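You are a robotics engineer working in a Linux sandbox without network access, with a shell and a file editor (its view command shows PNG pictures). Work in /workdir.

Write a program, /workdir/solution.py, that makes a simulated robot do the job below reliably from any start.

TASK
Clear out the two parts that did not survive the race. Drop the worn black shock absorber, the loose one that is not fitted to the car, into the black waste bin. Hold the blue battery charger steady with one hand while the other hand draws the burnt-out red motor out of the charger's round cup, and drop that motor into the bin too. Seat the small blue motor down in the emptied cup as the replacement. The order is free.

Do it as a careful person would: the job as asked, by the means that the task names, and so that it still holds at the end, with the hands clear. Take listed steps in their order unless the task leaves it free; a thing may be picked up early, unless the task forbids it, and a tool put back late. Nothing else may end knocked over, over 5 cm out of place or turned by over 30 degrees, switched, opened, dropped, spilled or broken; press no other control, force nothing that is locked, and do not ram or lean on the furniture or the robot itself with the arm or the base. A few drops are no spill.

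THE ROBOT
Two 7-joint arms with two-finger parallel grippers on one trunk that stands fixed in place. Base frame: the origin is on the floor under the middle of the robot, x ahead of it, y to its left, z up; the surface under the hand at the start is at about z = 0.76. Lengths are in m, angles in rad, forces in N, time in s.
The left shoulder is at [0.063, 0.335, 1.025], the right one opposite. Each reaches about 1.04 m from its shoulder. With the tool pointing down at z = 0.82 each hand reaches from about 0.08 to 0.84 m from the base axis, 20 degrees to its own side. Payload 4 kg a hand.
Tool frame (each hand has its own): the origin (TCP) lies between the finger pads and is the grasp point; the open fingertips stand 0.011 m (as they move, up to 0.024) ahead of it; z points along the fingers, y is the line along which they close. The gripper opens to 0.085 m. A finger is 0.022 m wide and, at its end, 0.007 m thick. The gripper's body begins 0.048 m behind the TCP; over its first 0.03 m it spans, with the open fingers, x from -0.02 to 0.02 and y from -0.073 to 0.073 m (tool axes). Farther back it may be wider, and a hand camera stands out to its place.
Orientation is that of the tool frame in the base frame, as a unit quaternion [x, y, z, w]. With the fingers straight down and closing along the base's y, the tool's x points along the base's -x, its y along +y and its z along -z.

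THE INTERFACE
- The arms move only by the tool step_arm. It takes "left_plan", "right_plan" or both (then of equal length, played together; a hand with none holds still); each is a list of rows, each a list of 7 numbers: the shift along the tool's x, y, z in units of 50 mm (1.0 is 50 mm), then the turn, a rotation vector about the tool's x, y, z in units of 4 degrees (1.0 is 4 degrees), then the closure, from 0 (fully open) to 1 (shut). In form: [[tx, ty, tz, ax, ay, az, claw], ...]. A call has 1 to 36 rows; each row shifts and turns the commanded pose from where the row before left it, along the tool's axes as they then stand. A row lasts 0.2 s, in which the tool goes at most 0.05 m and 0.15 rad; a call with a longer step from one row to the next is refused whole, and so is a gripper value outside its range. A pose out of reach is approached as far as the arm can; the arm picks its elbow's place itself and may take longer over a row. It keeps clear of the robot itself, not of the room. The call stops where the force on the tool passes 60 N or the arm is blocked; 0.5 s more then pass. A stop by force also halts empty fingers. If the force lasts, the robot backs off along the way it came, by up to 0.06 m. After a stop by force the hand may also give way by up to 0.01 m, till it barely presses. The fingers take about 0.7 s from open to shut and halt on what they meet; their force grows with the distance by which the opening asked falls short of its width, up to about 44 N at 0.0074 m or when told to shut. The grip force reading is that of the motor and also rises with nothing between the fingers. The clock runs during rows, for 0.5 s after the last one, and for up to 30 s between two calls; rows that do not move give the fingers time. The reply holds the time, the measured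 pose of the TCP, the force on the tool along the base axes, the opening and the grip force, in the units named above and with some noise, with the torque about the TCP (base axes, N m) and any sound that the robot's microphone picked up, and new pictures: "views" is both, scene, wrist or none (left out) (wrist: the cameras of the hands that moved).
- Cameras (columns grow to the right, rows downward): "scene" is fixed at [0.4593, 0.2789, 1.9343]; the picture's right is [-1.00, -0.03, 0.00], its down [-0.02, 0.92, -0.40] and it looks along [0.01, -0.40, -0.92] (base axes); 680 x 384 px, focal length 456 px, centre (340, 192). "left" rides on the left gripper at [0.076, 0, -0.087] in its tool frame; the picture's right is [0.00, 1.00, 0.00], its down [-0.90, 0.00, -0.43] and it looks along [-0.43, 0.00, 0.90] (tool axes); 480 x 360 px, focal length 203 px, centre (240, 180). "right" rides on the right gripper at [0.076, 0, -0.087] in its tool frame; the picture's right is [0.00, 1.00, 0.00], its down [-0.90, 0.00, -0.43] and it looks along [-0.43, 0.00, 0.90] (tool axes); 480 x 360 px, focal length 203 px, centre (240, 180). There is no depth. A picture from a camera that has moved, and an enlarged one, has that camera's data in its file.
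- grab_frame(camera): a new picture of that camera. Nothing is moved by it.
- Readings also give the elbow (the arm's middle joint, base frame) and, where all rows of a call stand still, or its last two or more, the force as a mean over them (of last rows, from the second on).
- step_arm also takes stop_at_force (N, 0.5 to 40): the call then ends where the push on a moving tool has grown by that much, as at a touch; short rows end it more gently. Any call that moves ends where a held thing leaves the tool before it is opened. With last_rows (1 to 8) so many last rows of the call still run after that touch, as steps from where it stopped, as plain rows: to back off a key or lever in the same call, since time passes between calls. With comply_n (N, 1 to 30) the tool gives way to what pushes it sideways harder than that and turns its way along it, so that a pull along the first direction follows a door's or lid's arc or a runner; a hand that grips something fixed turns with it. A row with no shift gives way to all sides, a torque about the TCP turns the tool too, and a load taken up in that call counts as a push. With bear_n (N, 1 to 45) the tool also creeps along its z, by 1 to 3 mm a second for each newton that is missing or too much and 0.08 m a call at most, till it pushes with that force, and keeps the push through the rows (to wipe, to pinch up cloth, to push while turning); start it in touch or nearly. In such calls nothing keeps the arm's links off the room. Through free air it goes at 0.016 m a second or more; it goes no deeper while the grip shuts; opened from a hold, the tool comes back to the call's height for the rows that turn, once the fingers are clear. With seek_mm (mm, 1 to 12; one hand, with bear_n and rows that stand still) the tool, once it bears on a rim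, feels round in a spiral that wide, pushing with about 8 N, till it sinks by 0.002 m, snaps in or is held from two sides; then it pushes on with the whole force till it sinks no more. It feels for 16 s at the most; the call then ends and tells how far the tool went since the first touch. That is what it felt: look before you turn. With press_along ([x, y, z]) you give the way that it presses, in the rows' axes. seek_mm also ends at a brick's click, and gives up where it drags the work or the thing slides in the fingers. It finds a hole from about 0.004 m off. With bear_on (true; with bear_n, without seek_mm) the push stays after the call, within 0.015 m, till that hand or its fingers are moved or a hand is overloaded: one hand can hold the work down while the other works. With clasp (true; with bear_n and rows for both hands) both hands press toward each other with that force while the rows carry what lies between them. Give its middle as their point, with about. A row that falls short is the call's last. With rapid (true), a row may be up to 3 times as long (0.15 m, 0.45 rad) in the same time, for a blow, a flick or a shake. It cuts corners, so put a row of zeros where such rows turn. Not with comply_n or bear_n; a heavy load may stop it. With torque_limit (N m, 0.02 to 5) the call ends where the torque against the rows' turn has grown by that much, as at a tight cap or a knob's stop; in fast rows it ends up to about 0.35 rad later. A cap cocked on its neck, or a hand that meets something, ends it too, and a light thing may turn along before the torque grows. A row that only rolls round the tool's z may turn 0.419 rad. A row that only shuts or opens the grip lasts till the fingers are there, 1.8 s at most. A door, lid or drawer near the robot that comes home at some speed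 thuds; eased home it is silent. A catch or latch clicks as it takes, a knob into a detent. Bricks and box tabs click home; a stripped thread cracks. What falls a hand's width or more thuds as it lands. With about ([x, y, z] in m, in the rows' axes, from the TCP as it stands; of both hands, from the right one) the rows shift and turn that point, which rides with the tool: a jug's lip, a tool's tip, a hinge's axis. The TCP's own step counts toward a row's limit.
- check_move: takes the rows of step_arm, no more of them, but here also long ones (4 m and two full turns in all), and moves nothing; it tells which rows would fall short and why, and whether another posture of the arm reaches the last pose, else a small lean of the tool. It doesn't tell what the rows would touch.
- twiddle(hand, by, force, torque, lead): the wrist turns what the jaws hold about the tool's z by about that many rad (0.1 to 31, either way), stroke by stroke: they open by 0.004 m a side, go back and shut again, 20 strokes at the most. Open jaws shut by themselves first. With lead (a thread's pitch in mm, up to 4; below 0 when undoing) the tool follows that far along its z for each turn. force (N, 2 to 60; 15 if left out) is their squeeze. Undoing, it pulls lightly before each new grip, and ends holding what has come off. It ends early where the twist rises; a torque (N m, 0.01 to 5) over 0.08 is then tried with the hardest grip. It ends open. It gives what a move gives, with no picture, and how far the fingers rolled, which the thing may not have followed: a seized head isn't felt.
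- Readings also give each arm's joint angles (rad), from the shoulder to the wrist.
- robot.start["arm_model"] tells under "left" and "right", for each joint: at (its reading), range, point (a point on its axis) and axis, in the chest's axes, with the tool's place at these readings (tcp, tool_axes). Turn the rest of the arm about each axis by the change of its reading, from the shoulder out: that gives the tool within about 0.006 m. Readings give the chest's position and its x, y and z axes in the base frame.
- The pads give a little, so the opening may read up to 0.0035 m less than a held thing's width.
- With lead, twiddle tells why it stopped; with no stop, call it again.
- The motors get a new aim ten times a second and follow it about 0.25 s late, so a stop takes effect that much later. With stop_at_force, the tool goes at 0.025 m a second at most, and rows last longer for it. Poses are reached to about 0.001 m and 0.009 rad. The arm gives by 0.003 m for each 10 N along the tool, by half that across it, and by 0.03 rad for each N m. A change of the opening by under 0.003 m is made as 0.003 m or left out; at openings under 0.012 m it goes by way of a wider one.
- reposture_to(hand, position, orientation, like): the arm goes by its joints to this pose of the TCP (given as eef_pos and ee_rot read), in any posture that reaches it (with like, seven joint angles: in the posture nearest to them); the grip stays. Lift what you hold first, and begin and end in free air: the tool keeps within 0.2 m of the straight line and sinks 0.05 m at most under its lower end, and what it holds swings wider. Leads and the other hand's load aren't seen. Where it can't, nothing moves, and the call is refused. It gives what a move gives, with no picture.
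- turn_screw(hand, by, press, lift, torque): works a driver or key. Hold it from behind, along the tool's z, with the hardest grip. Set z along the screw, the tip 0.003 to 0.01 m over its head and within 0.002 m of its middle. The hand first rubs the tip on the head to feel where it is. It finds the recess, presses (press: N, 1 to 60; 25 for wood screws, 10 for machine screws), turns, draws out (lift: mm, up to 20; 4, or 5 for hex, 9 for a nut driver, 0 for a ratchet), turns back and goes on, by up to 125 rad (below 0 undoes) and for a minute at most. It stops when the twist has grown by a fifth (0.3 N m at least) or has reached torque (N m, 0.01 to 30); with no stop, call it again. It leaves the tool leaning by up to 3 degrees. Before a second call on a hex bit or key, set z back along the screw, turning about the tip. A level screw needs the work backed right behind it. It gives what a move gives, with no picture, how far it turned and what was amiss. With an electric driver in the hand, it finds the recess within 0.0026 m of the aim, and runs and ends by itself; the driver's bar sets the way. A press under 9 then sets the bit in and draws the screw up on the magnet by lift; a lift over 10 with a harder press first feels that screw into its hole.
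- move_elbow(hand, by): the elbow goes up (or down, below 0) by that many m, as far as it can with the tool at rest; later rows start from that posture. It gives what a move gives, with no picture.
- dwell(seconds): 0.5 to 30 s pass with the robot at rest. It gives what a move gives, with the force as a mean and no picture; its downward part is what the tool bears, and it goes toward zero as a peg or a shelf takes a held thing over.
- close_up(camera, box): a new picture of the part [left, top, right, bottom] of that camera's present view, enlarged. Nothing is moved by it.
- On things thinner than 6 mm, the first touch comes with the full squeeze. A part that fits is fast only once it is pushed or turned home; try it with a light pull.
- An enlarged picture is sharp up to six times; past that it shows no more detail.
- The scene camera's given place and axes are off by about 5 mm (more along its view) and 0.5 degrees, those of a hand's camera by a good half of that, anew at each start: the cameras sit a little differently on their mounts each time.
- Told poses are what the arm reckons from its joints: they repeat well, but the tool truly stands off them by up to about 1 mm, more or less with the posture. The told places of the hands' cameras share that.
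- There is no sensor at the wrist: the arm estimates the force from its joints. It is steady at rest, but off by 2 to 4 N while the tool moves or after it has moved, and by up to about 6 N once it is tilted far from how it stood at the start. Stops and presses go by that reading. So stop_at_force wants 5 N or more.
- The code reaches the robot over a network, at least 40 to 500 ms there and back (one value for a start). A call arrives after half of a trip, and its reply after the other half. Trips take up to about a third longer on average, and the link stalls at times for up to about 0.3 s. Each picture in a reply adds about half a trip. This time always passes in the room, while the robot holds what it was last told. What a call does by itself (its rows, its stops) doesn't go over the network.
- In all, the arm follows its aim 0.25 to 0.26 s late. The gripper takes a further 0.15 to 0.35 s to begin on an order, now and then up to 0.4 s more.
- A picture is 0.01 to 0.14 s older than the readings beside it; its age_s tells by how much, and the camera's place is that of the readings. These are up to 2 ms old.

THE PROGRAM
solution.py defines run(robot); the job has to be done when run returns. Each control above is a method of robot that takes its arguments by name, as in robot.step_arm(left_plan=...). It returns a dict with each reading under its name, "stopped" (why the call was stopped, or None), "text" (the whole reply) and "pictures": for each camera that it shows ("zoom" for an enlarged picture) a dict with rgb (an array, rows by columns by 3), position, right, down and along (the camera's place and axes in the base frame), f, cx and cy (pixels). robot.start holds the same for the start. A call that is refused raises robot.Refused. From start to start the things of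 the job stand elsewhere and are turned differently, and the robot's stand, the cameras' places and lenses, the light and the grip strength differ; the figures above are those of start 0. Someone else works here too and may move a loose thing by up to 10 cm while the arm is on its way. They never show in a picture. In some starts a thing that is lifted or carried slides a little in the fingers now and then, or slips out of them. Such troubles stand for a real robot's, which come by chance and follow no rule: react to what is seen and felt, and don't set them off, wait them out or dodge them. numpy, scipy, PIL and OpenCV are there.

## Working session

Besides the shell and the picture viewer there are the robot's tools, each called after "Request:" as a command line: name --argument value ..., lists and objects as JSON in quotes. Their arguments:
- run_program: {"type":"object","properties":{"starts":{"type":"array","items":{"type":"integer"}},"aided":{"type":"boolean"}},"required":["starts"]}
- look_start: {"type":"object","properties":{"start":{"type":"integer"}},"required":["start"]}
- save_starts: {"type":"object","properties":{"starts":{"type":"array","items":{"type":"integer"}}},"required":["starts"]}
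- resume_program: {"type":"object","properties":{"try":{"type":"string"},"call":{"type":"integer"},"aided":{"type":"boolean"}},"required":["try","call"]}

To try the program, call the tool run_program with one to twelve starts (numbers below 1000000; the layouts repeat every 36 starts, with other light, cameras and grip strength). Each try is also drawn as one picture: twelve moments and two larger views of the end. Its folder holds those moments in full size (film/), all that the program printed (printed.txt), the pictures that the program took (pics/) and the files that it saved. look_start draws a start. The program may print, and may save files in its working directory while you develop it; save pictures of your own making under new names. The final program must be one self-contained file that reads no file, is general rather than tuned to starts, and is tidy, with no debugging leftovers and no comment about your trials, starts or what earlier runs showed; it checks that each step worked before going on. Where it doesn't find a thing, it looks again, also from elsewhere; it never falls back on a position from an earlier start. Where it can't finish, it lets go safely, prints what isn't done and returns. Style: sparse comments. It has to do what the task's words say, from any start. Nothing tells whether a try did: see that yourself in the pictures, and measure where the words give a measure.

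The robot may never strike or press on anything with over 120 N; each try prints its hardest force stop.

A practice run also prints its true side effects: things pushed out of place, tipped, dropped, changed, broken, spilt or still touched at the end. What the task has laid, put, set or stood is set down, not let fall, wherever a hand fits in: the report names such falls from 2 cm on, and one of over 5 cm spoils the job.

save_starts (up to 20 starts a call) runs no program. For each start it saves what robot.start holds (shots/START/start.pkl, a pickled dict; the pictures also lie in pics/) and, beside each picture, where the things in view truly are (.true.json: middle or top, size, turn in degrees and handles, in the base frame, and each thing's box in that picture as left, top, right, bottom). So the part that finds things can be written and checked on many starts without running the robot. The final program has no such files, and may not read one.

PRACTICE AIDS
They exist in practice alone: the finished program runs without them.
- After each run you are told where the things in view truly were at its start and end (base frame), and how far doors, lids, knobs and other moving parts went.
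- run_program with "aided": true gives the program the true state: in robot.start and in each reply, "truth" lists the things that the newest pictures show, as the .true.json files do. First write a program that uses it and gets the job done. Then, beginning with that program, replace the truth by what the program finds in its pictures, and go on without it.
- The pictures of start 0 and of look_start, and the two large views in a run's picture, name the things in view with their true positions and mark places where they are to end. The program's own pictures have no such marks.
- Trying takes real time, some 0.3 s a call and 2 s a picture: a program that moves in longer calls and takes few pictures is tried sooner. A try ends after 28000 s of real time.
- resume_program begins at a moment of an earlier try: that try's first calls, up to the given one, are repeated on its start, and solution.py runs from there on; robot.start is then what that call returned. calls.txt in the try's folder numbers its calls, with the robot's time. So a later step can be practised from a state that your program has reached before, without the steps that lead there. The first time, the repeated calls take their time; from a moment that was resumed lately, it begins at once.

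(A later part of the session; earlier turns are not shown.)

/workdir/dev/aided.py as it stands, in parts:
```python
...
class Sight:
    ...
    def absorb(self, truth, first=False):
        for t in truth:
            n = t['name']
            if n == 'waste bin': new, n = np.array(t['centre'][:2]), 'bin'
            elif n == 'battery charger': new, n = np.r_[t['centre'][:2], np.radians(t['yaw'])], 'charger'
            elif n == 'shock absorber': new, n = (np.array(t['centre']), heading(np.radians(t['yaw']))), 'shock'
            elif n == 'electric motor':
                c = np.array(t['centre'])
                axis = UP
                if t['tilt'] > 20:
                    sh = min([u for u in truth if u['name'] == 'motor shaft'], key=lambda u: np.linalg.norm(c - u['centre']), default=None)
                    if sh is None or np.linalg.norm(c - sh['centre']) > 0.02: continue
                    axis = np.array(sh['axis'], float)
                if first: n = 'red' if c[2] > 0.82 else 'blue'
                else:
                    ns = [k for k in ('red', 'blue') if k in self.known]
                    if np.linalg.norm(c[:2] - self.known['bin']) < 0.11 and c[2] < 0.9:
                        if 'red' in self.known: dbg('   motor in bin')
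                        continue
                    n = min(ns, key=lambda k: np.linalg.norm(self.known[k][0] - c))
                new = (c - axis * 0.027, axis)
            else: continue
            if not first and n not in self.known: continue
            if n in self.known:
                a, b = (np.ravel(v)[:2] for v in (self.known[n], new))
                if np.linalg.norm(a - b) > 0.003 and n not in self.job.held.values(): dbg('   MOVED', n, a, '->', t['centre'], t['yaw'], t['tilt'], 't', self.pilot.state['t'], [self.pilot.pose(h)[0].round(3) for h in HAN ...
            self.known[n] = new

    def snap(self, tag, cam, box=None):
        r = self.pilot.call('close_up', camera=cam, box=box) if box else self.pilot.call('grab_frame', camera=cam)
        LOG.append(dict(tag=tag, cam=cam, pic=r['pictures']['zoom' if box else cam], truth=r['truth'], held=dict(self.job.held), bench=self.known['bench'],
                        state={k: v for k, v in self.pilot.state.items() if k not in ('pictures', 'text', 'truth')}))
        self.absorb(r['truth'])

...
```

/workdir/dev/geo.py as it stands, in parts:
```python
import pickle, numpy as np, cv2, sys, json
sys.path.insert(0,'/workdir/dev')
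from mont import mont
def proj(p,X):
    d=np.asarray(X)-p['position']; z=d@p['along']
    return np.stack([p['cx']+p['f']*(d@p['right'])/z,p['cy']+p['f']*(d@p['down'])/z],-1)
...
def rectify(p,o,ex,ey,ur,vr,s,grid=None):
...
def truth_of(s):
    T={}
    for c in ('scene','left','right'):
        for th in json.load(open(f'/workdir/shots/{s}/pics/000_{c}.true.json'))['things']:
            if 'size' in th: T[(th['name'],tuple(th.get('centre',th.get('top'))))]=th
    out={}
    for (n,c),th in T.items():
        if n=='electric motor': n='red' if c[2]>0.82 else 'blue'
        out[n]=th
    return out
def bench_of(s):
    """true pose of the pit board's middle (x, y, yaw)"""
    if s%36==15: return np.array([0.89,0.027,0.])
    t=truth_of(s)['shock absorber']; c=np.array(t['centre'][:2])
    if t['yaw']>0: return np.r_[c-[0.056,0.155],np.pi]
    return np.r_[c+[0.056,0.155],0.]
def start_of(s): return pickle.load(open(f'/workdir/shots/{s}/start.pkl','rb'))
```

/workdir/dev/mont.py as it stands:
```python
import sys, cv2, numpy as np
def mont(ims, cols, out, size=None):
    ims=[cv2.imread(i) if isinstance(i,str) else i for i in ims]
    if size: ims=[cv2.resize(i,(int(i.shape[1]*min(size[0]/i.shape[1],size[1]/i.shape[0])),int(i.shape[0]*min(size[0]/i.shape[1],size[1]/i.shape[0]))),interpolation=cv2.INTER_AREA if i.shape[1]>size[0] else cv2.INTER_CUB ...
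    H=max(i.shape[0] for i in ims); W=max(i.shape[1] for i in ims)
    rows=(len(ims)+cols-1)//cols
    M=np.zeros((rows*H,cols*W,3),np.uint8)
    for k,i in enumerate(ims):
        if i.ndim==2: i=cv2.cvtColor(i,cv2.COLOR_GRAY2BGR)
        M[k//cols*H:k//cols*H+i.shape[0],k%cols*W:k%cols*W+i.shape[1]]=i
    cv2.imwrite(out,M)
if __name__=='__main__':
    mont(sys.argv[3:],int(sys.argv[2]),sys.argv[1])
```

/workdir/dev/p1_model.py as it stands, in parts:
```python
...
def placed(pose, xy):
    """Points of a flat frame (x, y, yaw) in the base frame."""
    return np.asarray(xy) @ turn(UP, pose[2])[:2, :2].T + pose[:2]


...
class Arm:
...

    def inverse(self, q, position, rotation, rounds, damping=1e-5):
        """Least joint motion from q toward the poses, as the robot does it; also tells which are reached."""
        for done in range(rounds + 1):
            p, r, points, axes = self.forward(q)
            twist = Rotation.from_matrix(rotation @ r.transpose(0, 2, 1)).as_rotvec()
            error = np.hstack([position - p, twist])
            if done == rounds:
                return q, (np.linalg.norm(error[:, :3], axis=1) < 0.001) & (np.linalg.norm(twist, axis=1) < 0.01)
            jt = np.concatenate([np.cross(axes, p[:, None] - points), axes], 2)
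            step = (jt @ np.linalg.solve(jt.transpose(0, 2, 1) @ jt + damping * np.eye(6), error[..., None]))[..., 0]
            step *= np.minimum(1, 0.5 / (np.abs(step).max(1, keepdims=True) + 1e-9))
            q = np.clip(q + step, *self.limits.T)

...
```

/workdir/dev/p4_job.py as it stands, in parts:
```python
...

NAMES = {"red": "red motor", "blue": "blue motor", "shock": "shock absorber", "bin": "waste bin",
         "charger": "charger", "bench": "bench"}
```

```bash
cd /workdir; for s in 2 3 4 6 7 9 10 11; do echo "== $s"; grep -v -e '^inspect' -e '^survey' -e 'motor in bin' -e ' ok ' runs/009_start$s/dbg.txt | sed 's/array//g' | cut -c1-210; done
```

```text
== 2
   # step_arm 56.4 ['heard: thud']
   in hand [-0.4 -0.6  0.1] 0
   # step_arm 89.7 ["stopped in row 5 (left hand): the force on the tool changed by as much as was asked; the commanded pose now lies on the row's line, as far along as th"]
   # step_arm 124.1 ['heard: thud']
== 3
   # step_arm 45.1 ['stopped in row 5 (right hand): the held thing left the tool; the commanded pose is now the measured one']
   LOST red [ 0.4902 -0.0435  0.9036] 47.8
   MOVED red [ 0.4902 -0.0435] -> [0.52, -0.182, 0.778] -100.0 90 t 47.8 [([0.442, 0.335, 1.2  ]), ([ 0.49 , -0.043,  0.903])]
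clear_red TROUBLE the red motor slipped out of the fingers 47.8
   # step_arm 64.5 ['stopped in row 5 (right hand): the held thing left the tool; the commanded pose is now the measured one']
   LOST red [ 0.4797 -0.2179  0.8941] 67.1
   MOVED red [ 0.4797 -0.2179] -> [0.434, -0.236, 0.778] 112.0 90 t 67.1 [([0.442, 0.335, 1.2  ]), ([ 0.48 , -0.218,  0.894])]
clear_red TROUBLE the red motor slipped out of the fingers 67.1
   # step_arm 98.1 ['heard: thud']
   MOVED bin [ 0.277 -0.16 ] -> [0.26, -0.189, 0.895] 97.0 0 t 100.5 [([ 0.277, -0.16 ,  1.095]), ([ 0.253, -0.664,  1.2  ])]
   # step_arm 128.1 ['stopped in row 6 (left hand): the held thing left the tool; the commanded pose is now the measured one']
   LOST blue [0.6836 0.0286 0.8868] 130.7
   MOVED blue [0.6836 0.0286] -> [0.714, -0.049, 0.778] 119.0 90 t 130.7 [([0.684, 0.028, 0.887]), ([ 0.253, -0.664,  1.2  ])]
seat_blue TROUBLE the blue motor slipped out of the fingers 130.7
   MOVED shock [ 0.834 -0.178] -> [0.807, -0.199, 0.769] 4.0 78 t 155.8 [([0.539, 0.014, 0.895]), ([ 0.253, -0.664,  1.2  ])]
   in hand [-0.2 -2.1 -0.1] 1
   # step_arm 159.8 ["stopped in row 5 (left hand): the force on the tool changed by as much as was asked; the commanded pose now lies on the row's line, as far along as th"]
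clear_shock TROUBLE no hand can get at the shock absorber 162.6
clear_shock TROUBLE no hand can get at the shock absorber 162.6
clear_shock TROUBLE no hand can get at the shock absorber 162.6
== 4
   # step_arm 51.3 ['heard: thud']
   MOVED bin [ 0.354 -0.206] -> [0.331, -0.192, 0.895] 100.0 0 t 53.3 [([0.42 , 0.464, 1.2  ]), ([ 0.354, -0.206,  1.096])]
   # step_arm 85.8 ['stopped in row 14 (left hand): the held thing left the tool; the commanded pose is now the measured one']
   LOST blue [0.7346 0.0144 0.8981] 88.5
   MOVED blue [0.7346 0.0144] -> [0.781, 0.091, 0.778] -176.0 90 t 88.5 [([0.735, 0.015, 0.898]), ([ 0.443, -0.335,  1.2  ])]
seat_blue TROUBLE the blue motor slipped out of the fingers 88.5
seat_blue TROUBLE no hand can get at the blue motor 88.5
seat_blue TROUBLE no hand can get at the blue motor 88.5
   # step_arm 123.4 ['heard: thud']
== 6
   # step_arm 63.9 ['heard: thud, thud']
   MOVED bin [ 0.437 -0.133] -> [0.428, -0.154, 0.895] 52.0 0 t 66.6 [([ 0.436, -0.133,  1.095]), ([ 0.125, -0.71 ,  1.2  ])]
   in hand [ 1.  -0.1  0.2] 0
   # step_arm 105.0 ["stopped in row 5 (left hand): the force on the tool changed by as much as was asked; the commanded pose now lies on the row's line, as far along as th"]
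   # step_arm 150.9 ['heard: thud']
== 7
   # step_arm 51.9 ['heard: thud']
   MOVED bin [ 0.442 -0.132] -> [0.411, -0.129, 0.895] 140.0 0 t 54.2 [([ 0.442, -0.132,  1.096]), ([ 0.443, -0.335,  1.2  ])]
   in hand [0.8 1.7 1.5] 0
   # step_arm 96.9 ["stopped in row 5 (left hand): the force on the tool changed by as much as was asked; the commanded pose now lies on the row's line, as far along as th"]
   # step_arm 133.9 ['heard: thud']
== 9
   # step_arm 59.0 ['heard: thud']
   MOVED blue [0.932 0.083] -> [0.926, 0.14, 0.8] -94.0 0 t 84.1 [([0.885, 0.11 , 0.878]), ([ 0.796, -0.027,  0.915])]
   in hand [-0.2 -0.  -0.8] 0
   # step_arm 120.3 ["stopped in row 5 (left hand): the force on the tool changed by as much as was asked; the commanded pose now lies on the row's line, as far along as th"]
   # step_arm 155.8 ['heard: thud']
== 10
   # step_arm 36.3 ['stopped in row 7 (right hand): the held thing left the tool; the commanded pose is now the measured one']
   LOST red [0.5467 0.0581 0.9016] 38.8
   MOVED red [0.5467 0.0581] -> [0.544, 0.054, 0.833] -169.0 44 t 38.8 [([0.688, 0.076, 0.828]), ([0.547, 0.058, 0.901])]
clear_red TROUBLE the red motor slipped out of the fingers 41.6
   # step_arm 71.5 ['heard: thud']
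   MOVED bin [ 0.402 -0.286] -> [0.408, -0.301, 0.895] 90.0 0 t 73.6 [([0.444, 0.334, 1.199]), ([ 0.402, -0.286,  1.096])]
   in hand [ 0.1 -1.3 -0.1] 0
   # step_arm 105.1 ["stopped in row 5 (left hand): the force on the tool changed by as much as was asked; the commanded pose now lies on the row's line, as far along as th"]
== 11
   # step_arm 51.6 ['heard: thud']
   MOVED bin [ 0.393 -0.214] -> [0.366, -0.204, 0.895] 36.0 0 t 53.7 [([0.581, 0.203, 0.896]), ([ 0.392, -0.214,  1.095])]
   in hand [ 0.2 -0.2  0.1] 0
   # step_arm 84.3 ["stopped in row 5 (left hand): the force on the tool changed by as much as was asked; the commanded pose now lies on the row's line, as far along as th"]
   # step_arm 121.5 ['heard: thud']
```

```bash
cd /workdir; cut -c1-260 runs/009_start7/calls.txt | sed -n 18,32p; python3 - <<'E'
import pickle,numpy as np
for s in (3,4,10):
    L=pickle.load(open(f'/workdir/runs/009_start{s}/log.pkl','rb'))
    print(s,[(i,l['tag'],l['cam'][0]) for i,l in enumerate(L)])
E
```

```text
18 34.3 s step_arm
19 35.6 s step_arm
20 37.3 s step_arm
21 40.0 s reposture_to
22 42.7 s reposture_to
23 48.5 s step_arm
24 48.7 s grab_frame
25 49.1 s grab_frame
26 50.5 s step_arm
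27 51.9 s step_arm
28 53.0 s step_arm
29 54.2 s step_arm
30 54.5 s grab_frame
31 54.9 s grab_frame
32 59.1 s reposture_to
3 [(0, 'charger', 'l'), (1, 'charger', 'l'), (2, 'red', 'r'), (3, 'red', 'r'), (4, 'lost', 's'), (5, 'lost', 'l'), (6, 'lost', 'r'), (7, 'red', 'r'), (8, 'red', 'r'), (9, 'lost', 's'), (10, 'lost', 'l'), (11, 'lost', 'r'), (12, 'red', 'l'), (13, 'red', 'l'), (14, 'bin', 'l'), (15, 'bin', 's'), (16, 'bin', 'l'), (17, 'bin', 's'), (18, 'survey', 'l'), (19, 'survey', 'l'), (20, 'blue', 'l'), (21, 'blue', 'l'), (22, 'lost', 's'), (23, 'lost', 'l'), (24, 'lost', 'r'), (25, 'blue', 'l'), (26, 'blue', 'l'), (27, 'charger', 'l'), (28, 'charger', 'l'), (29, 'charger', 'l'), (30, 'charger', 'l'), (31, 'blue', 'l'), (32, 'blue', 'l')]
4 [(0, 'charger', 'l'), (1, 'charger', 'l'), (2, 'red', 'r'), (3, 'red', 'r'), (4, 'bin', 'r'), (5, 'bin', 's'), (6, 'bin', 'r'), (7, 'bin', 's'), (8, 'survey', 'l'), (9, 'survey', 'l'), (10, 'blue', 'l'), (11, 'blue', 'l'), (12, 'lost', 's'), (13, 'lost', 'l'), (14, 'lost', 'r'), (15, 'shock', 'l'), (16, 'shock', 'l'), (17, 'bin', 'l'), (18, 'bin', 's'), (19, 'bin', 'l'), (20, 'bin', 's')]
10 [(0, 'charger', 'l'), (1, 'charger', 'l'), (2, 'red', 'r'), (3, 'red', 'r'), (4, 'lost', 's'), (5, 'lost', 'l'), (6, 'lost', 'r'), (7, 'red', 'r'), (8, 'red', 'r'), (9, 'bin', 'r'), (10, 'bin', 's'), (11, 'bin', 'r'), (12, 'bin', 's'), (13, 'survey', 'l'), (14, 'survey', 'l'), (15, 'blue', 'l'), (16, 'blue', 'l'), (17, 'charger', 'l'), (18, 'charger', 'l'), (19, 'charger', 'l'), (20, 'charger', 'l'), (21, 'blue', 'l'), (22, 'blue', 'l'), (23, 'shock', 'l'), (24, 'shock', 'l'), (25, 'bin', 'l'), (26, 'bin', 's'), (27, 'bin', 'l'), (28, 'bin', 's')]
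```

View /workdir/runs/009_start11/film.png

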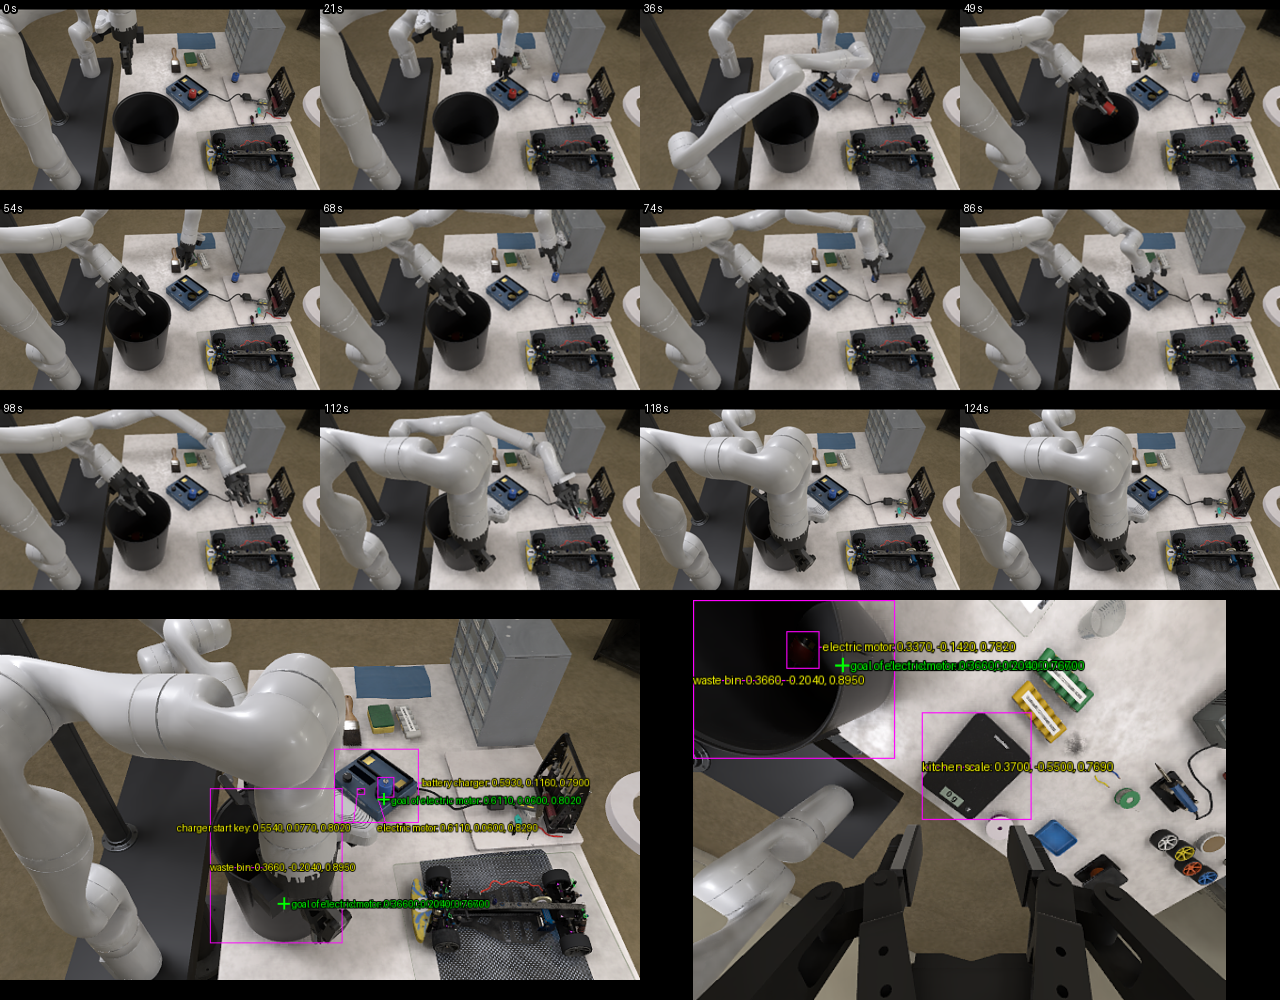

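```bash
cd /workdir; ls runs/009_start11/film | head -30; python3 - <<'E'
import pickle,numpy as np,cv2,sys
sys.path.insert(0,'dev')
from mont import mont
L=pickle.load(open('/workdir/runs/009_start11/log.pkl','rb'))
ims=[l['pic']['rgb'][:,:,::-1] for l in L if l['tag'] in('survey','shock')]
for l in L:
    for t in l['truth']:
        if 'plug' in t['name']: print(l['tag'],l['cam'],t['centre'],t['yaw'],t['tilt'],t['size'])
L=pickle.load(open('/workdir/runs/009_start3/log.pkl','rb'))
ims+=[L[i]['pic']['rgb'][:,:,::-1] for i in (19,25)]
mont(ims,3,'v/a.png')
E
```

```text
00_0s.png
01_21s.png
02_36s.png
03_49s.png
04_54s.png
05_68s.png
06_74s.png
07_86s.png
08_98s.png
09_112s.png
10_118s.png
11_124s.png
charger left [0.881, 0.051, 0.794] -87.0 15 [0.036, 0.04, 0.043]
charger left [0.881, 0.051, 0.794] -87.0 15 [0.036, 0.04, 0.043]
red right [0.881, 0.051, 0.794] -87.0 15 [0.036, 0.04, 0.043]
red right [0.881, 0.051, 0.794] -87.0 15 [0.036, 0.04, 0.043]
bin right [0.881, 0.051, 0.794] -87.0 15 [0.036, 0.04, 0.043]
bin scene [0.881, 0.051, 0.794] -87.0 15 [0.036, 0.04, 0.043]
bin right [0.881, 0.051, 0.794] -87.0 15 [0.036, 0.04, 0.043]
bin scene [0.881, 0.051, 0.794] -87.0 15 [0.036, 0.04, 0.043]
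survey left [0.881, 0.051, 0.794] -87.0 15 [0.036, 0.04, 0.043]
survey left [0.881, 0.051, 0.794] -87.0 15 [0.036, 0.04, 0.043]
blue left [0.881, 0.051, 0.794] -87.0 15 [0.036, 0.04, 0.043]
blue left [0.881, 0.051, 0.794] -87.0 15 [0.036, 0.04, 0.043]
charger left [0.881, 0.051, 0.794] -87.0 15 [0.036, 0.04, 0.043]
charger left [0.881, 0.051, 0.794] -87.0 15 [0.036, 0.04, 0.043]
charger left [0.881, 0.051, 0.794] -87.0 15 [0.036, 0.04, 0.043]
charger left [0.881, 0.051, 0.794] -87.0 15 [0.036, 0.04, 0.043]
blue left [0.881, 0.051, 0.794] -87.0 15 [0.036, 0.04, 0.043]
blue left [0.881, 0.051, 0.794] -87.0 15 [0.036, 0.04, 0.043]
shock left [0.881, 0.051, 0.794] -87.0 15 [0.036, 0.04, 0.043]
shock left [0.881, 0.051, 0.794] -87.0 15 [0.036, 0.04, 0.043]
```

View /workdir/v/a.png

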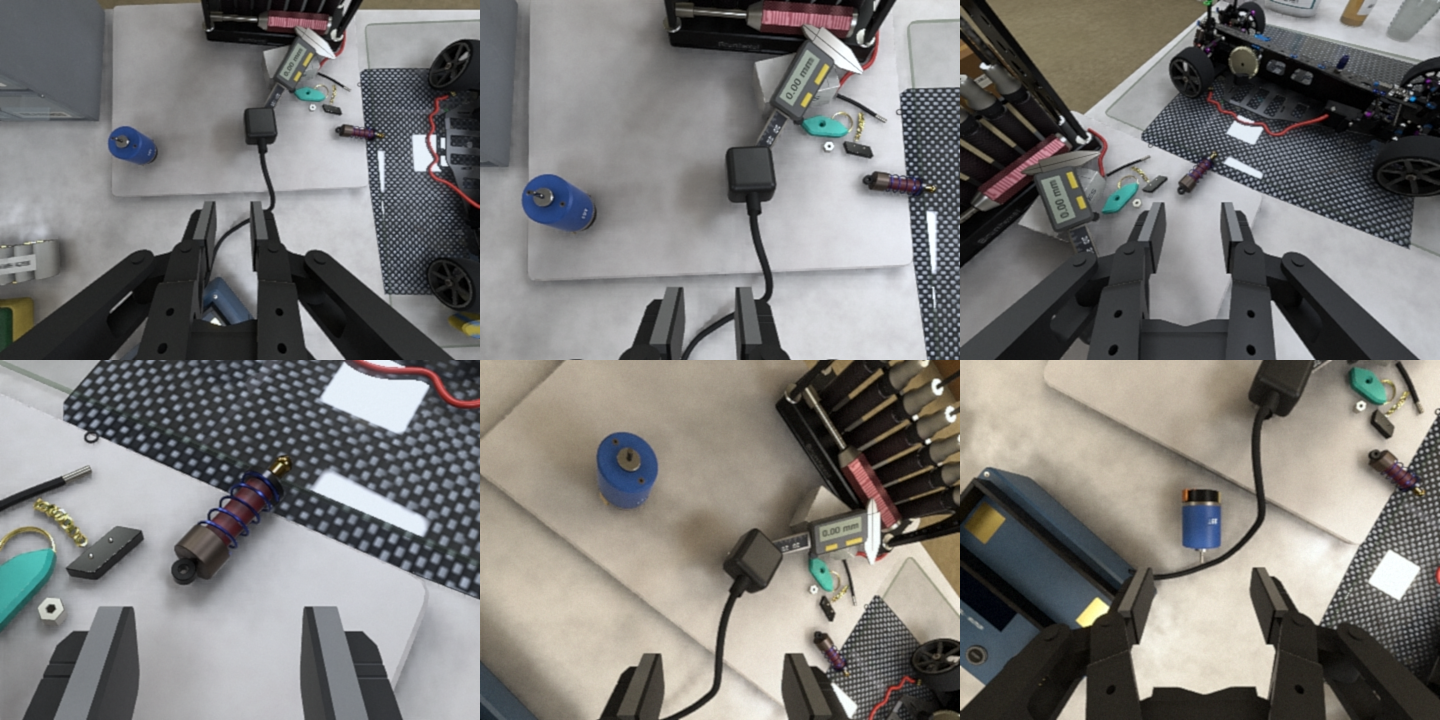

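```bash
cd /workdir; cat > dev/logs.py <<'E'
import pickle,glob,re,numpy as np
def logs(pat='0*'):
    for d in sorted(glob.glob(f'/workdir/runs/{pat}/log.pkl')):
        s=int(re.search(r'start(\d+)',d).group(1)); yield s,d.split('/')[-2],pickle.load(open(d,'rb'))
E
python3 - <<'E'
import sys; sys.path.insert(0,'dev')
from geo import *; from logs import logs
for s,d,L in logs('009*'):
    out=[]
    for a,b in zip(L,L[1:]):
        p,z=a['pic'],b['pic']
        if a['cam']==b['cam'] and z['f']>p['f']*1.2:
            k=z['f']/p['f']; x0=p['cx']-z['cx']/k; y0=p['cy']-z['cy']/k
            crop=p['rgb'][int(round(y0)):int(round(y0+360/k)),int(round(x0)):int(round(x0+480/k))]
            out.append((a['tag'][:3],np.round(z['rgb'].mean((0,1))/crop.mean((0,1)),2).tolist(),int(p['rgb'].mean())))
    print(s,out[:5])
E
```

```text
10 [('cha', [1.06, 1.06, 1.06], 123), ('red', [1.05, 1.05, 1.05], 113), ('red', [1.11, 1.11, 1.11], 109), ('sur', [1.04, 1.04, 1.04], 115), ('blu', [1.06, 1.06, 1.06], 96)]
11 [('cha', [0.92, 0.92, 0.92], 130), ('red', [1.05, 1.05, 1.05], 118), ('sur', [1.07, 1.07, 1.07], 105), ('blu', [0.98, 0.98, 0.98], 115), ('cha', [0.98, 0.98, 0.98], 123)]
2 [('cha', [1.06, 1.06, 1.06], 100), ('red', [0.96, 0.96, 0.96], 83), ('sur', [0.94, 0.94, 0.94], 101), ('blu', [1.01, 1.01, 1.01], 93), ('cha', [0.98, 0.98, 0.98], 102)]
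3 [('cha', [1.11, 1.11, 1.11], 115), ('red', [0.96, 0.96, 0.96], 117), ('red', [0.93, 0.93, 0.93], 141), ('red', [0.96, 0.96, 0.96], 131), ('sur', [0.86, 0.86, 0.86], 126)]
4 [('cha', [1.08, 1.09, 1.09], 99), ('red', [1.12, 1.13, 1.13], 87), ('sur', [1.0, 1.0, 1.0], 88), ('blu', [0.89, 0.88, 0.88], 82), ('sho', [0.95, 0.94, 0.94], 87)]
6 [('cha', [0.83, 0.83, 0.83], 120), ('red', [1.11, 1.11, 1.11], 92), ('sur', [0.9, 0.89, 0.89], 90), ('blu', [1.01, 1.01, 1.01], 91), ('cha', [1.11, 1.11, 1.11], 86)]
7 [('cha', [1.04, 1.04, 1.04], 107), ('red', [0.92, 0.92, 0.91], 117), ('sur', [0.91, 0.91, 0.91], 121), ('blu', [0.91, 0.91, 0.91], 119), ('cha', [1.11, 1.11, 1.11], 105)]
9 [('cha', [0.86, 0.86, 0.86], 104), ('red', [1.07, 1.07, 1.07], 93), ('sur', [1.12, 1.12, 1.12], 83), ('blu', [0.96, 0.96, 0.96], 98), ('blu', [1.06, 1.06, 1.06], 93)]
```

```bash
cd /workdir; python3 - <<'E'
import sys; sys.path.insert(0,'dev')
from geo import *; from logs import logs
ims=[]
for s,d,L in logs('009*'):
    if s in (2,6,10,7):
        z=[l for l in L if l['cam']!='scene' and l['pic']['f']>260]
        c=[l for l in z if l['tag']=='charger']
        ims+=[c[0]['pic']['rgb'][:,:,::-1],[l for l in z if l['tag']=='red'][-1]['pic']['rgb'][:,:,::-1],c[1]['pic']['rgb'][:,:,::-1]]
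mont(ims,3,'v/a.png')
E
```

```text
(no output)
```

View /workdir/v/a.png

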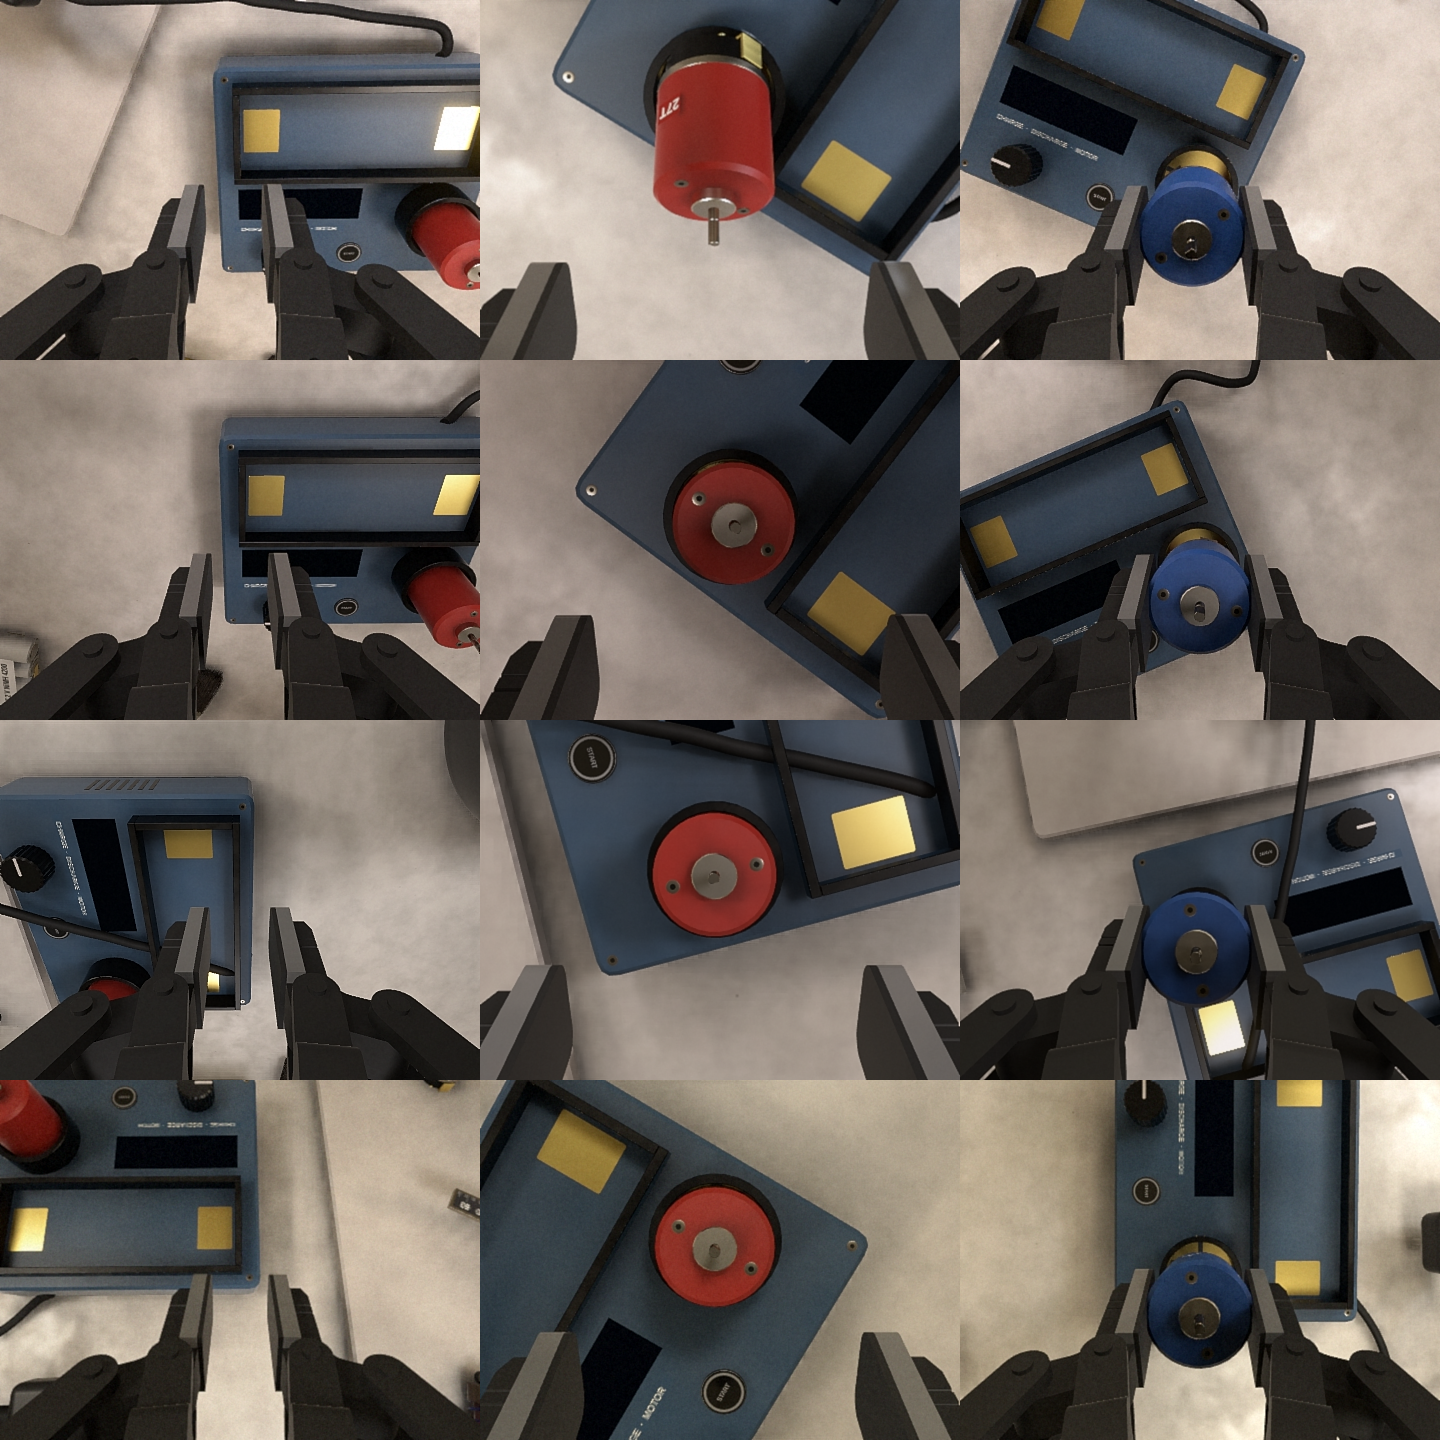

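```bash
cd /workdir; python3 - <<'E'
import sys; sys.path.insert(0,'dev')
from geo import *; from logs import logs
ims=[]
D={s:L for s,d,L in logs('009*')}
def T(l,n): return [t for t in l['truth'] if t['name']==n]
l=[l for l in D[11] if l['tag']=='shock'][-1]; t=T(l,'shock absorber')[0]
ims.append(rectify(l['pic'],t['centre'],[0,-1,0],[-1,0,0],(-.04,.04),(-.025,.025),8000,0.005))
l=D[3][26]; t=[t for t in T(l,'electric motor') if t['tilt']>45 and t['centre'][0]>0.6][0]; a=np.array([u for u in T(l,'motor shaft') if u['centre'][0]>0.6][0]['axis']); print(t,a)
ims.append(rectify(l['pic'],np.array(t['centre'])-a*0.027,a,np.cross(a,[0,0,1]),(-.008,.072),(-.025,.025),8000,0.005))
mont(ims,2,'v/a.png')
E
```

```text
{'name': 'electric motor', 'centre': [0.714, -0.049, 0.778], 'size': [0.036, 0.036, 0.054], 'yaw': 119.0, 'tilt': 90, 'foot_top_z': [0.753, 0.802]} [-0.87 -0.49  0.  ]
```

View /workdir/v/a.png

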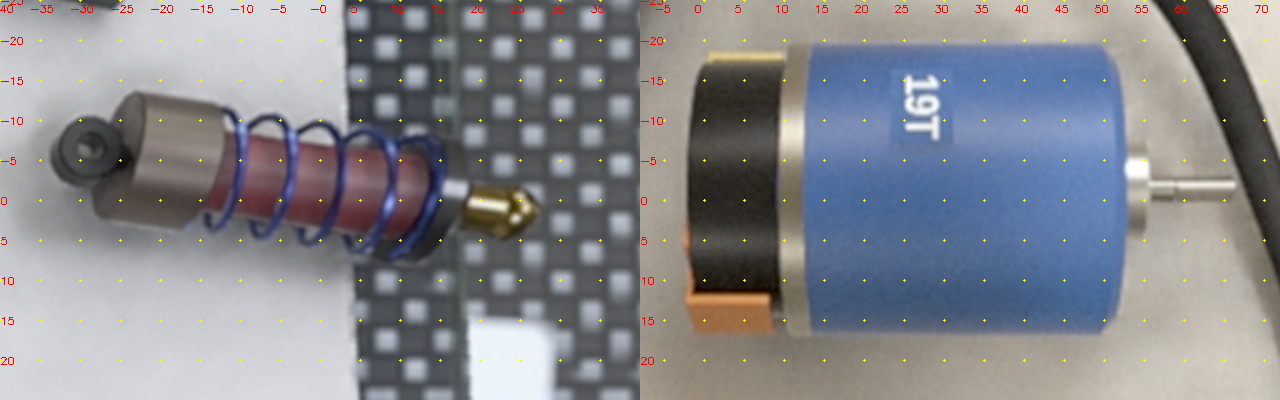

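```bash
cd /workdir; cat > dev/c1.py <<'E'
import sys; sys.path.insert(0,'/workdir/dev')
from geo import *; from logs import logs
exec(open('/workdir/dev/p1_model.py').read())
import pickle
def white(p):
    x,y=np.meshgrid(np.arange(0.25,0.95,0.01),np.arange(-0.5,0.5,0.01))
    X=np.stack([x,y,0*x+0.76],-1).reshape(-1,3); uv=proj(p,X).astype(int); h,w=p['rgb'].shape[:2]
    ok=(uv[:,0]>=0)&(uv[:,0]<w)&(uv[:,1]>=0)&(uv[:,1]<h)&((X-p['position'])@p['along']>0)
    c=p['rgb'][uv[ok,1],uv[ok,0]].astype(float); c=c[c.max(1)<250]; b=c.sum(1); lo,hi=np.percentile(b,[70,92])
    return np.median(c[(b>=lo)&(b<=hi)],0)
def pl(pose,xyz):
    xyz=np.array(xyz,float); return np.c_[placed(pose,xyz[:,:2]),xyz[:,2]]
S={}
def add(k,p,W,X):
    X=np.atleast_2d(X); uv=proj(p,X).astype(int); h,w=p['rgb'].shape[:2]
    ok=(uv[:,0]>=0)&(uv[:,0]<w)&(uv[:,1]>=0)&(uv[:,1]<h)&((X-p['position'])@p['along']>0)
    S.setdefault(k,[]).extend(p['rgb'][uv[ok,1],uv[ok,0]]/W)
R=np.random.default_rng(0)
def rect(x0,x1,y0,y1,z,n=12): return np.c_[R.uniform(x0,x1,n),R.uniform(y0,y1,n),np.full(n,z)]
def take(p,W,things,bench,near):
    for t in things:
        n=t['name']
        if 'centre' not in t or 'box' not in t: continue
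        c=np.array(t['centre'])
        if n=='battery charger':
            ps=np.r_[c[:2],np.radians(t['yaw'])]
            add('deck',p,W,pl(ps,np.r_[rect(-.035,.035,.025,.05,.802,6),rect(.02,.075,-.068,-.055,.802,6)])); add('brass',p,W,pl(ps,np.r_[rect(-.063,-.055,.03,.045,.802,3),rect(.055,.063,.03,.045,.802,3)])); add('display',p,W,pl(ps,rect(-.06,0,-.02,-.01,.802,4)))
        if n=='electric motor' and t['tilt']<5: add('red' if abs(c[2]-.829)<.003 and not near=='late' else 'blue',p,W,c+R.uniform(-.009,.009,(10,3))+[0,0,.004])
        if n=='waste bin': add('bin',p,W,c+R.uniform(-.07,.07,(12,3)))
        if n=='shock absorber' and near and c[2]>0.775: add('shock',p,W,c+np.c_[R.uniform(-.003,.003,20),R.uniform(-.009,.009,20),np.zeros(20)])
    for k,r in dict(cloth=(-.33,-.15,.44,.56,.762),sponge=(-.32,-.28,.27,.34,.79),carbon=(-.2,0,-.51,-.46,.765),scale=(-.6,-.48,-.7,-.56,.78),floor=(.2,.4,-.3,.3,.76),table=(-.65,-.45,.2,.5,.76),cabinet=(-.02,.1,.25,.55,.9)).items():
        if not near: add(k,p,W,pl(bench,rect(*r,6)))
Ws={}
for s in range(40):
    if s==15: continue
    st=start_of(s)
    for c,p in st['pictures'].items():
        p={k:np.array(v) for k,v in p.items()}; W=Ws[s,c]=white(p)
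        take(p,W,json.load(open(f'/workdir/shots/{s}/pics/000_{c}.true.json'))['things'],bench_of(s),False)
for s,d,L in logs():
    late=False
    for l in L:
        late|=l['tag']=='bin'
        if l['cam']!='scene' and l['tag']!='bin': take({k:np.array(v) for k,v in l['pic'].items()},Ws[s,l['cam']],l['truth'],l['bench'],'late' if late else True)
print(np.percentile(np.array(list(Ws.values())),[0,10,50,90,100],axis=0))
im=np.full((700,1400,3),255,np.uint8)
cols=dict(deck=(160,110,0),brass=(0,200,200),display=(0,0,0),red=(0,0,255),blue=(255,0,0),bin=(90,90,90),shock=(255,0,255),cloth=(255,255,0),sponge=(0,180,0),carbon=(60,60,0),scale=(0,60,60),floor=(0,100,200),table=(180,180,180),cabinet=(120,200,120))
for k,v in S.items():
    v=np.array(v); e=v+0.04; a,b,l=np.log(e[:,0]/e[:,1]),np.log(e[:,2]/e[:,1]),v.max(1)
    print(f'{k:8s}',len(v),*[np.percentile(x,[10,25,50,75,90]).round(2) for x in (a,b,l)])
    for x,y,z in zip(a,b,l):
        cv2.circle(im,(int(280+x*220),int(400-y*260)),1,cols[k],-1); cv2.circle(im,(int(1050+(y-x)*160),int(690-z*500)),1,cols[k],-1)
for t in np.arange(-1,2.1,.5):
    cv2.putText(im,f'{t}',(int(280+t*220),690),0,.4,(0,0,0)); cv2.putText(im,f'{t}',(0,int(400-t*260)),0,.4,(0,0,0)); cv2.putText(im,f'{t}',(int(1050+t*160),695),0,.4,(0,0,0)); cv2.putText(im,f'{t}',(1370,int(690-t*500)),0,.4,(0,0,0))
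cv2.imwrite('/workdir/v/a.png',im)
E
python3 dev/c1.py
```

```text
[[142.  140.  128. ]
 [161.  150.6 137.6]
 [183.  171.  160. ]
 [207.4 195.8 183. ]
 [228.  209.  203. ]]
bin      1381 [-0.04 -0.02  0.01  0.05  0.09] [-0.14 -0.06 -0.01  0.03  0.07] [0.02 0.04 0.1  0.19 0.24]
deck     1380 [-0.27 -0.24 -0.21 -0.16 -0.02] [0.07 0.17 0.21 0.23 0.25] [0.41 0.47 0.52 0.57 0.63]
brass    690 [-0.05  0.04  0.09  0.13  0.14] [-0.61 -0.56 -0.45 -0.25 -0.05] [0.33 0.49 0.62 0.87 1.3 ]
display  460 [-0.36 -0.28 -0.21 -0.12  0.  ] [0.16 0.25 0.35 0.45 0.55] [0.03 0.04 0.05 0.07 0.27]
red      1100 [0.31 0.6  0.82 0.95 1.1 ] [-0.14 -0.11 -0.07 -0.04 -0.01] [0.43 0.54 0.67 0.74 0.79]
blue     1070 [-0.41 -0.37 -0.32 -0.22 -0.09] [0.21 0.41 0.49 0.53 0.56] [0.45 0.55 0.61 0.69 0.78]
cloth    573 [-0.42 -0.37 -0.3  -0.26 -0.23] [0.17 0.19 0.21 0.24 0.25] [0.44 0.47 0.51 0.54 0.57]
sponge   651 [-0.54 -0.5  -0.44 -0.39 -0.35] [-0.41 -0.37 -0.34 -0.3  -0.26] [0.34 0.36 0.4  0.43 0.45]
carbon   675 [-0.06 -0.05 -0.03 -0.01  0.02] [-0.05  0.    0.04  0.07  0.09] [0.18 0.35 0.5  0.58 0.7 ]
scale    474 [-0.02 -0.01  0.01  0.03  0.06] [-0.08 -0.04 -0.01  0.02  0.04] [0.06 0.17 0.2  0.23 0.36]
floor    624 [-0.01  0.04  0.08  0.1   0.13] [-0.31 -0.27 -0.23 -0.1  -0.01] [0.12 0.22 0.56 0.73 0.83]
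table    552 [-0.01 -0.    0.    0.01  0.02] [-0.04 -0.02 -0.01 -0.    0.01] [0.82 0.89 0.97 1.03 1.08]
cabinet  587 [-0.05 -0.03 -0.01  0.02  0.05] [-0.11 -0.05 -0.02  0.01  0.03] [0.12 0.15 0.22 0.53 0.6 ]
```

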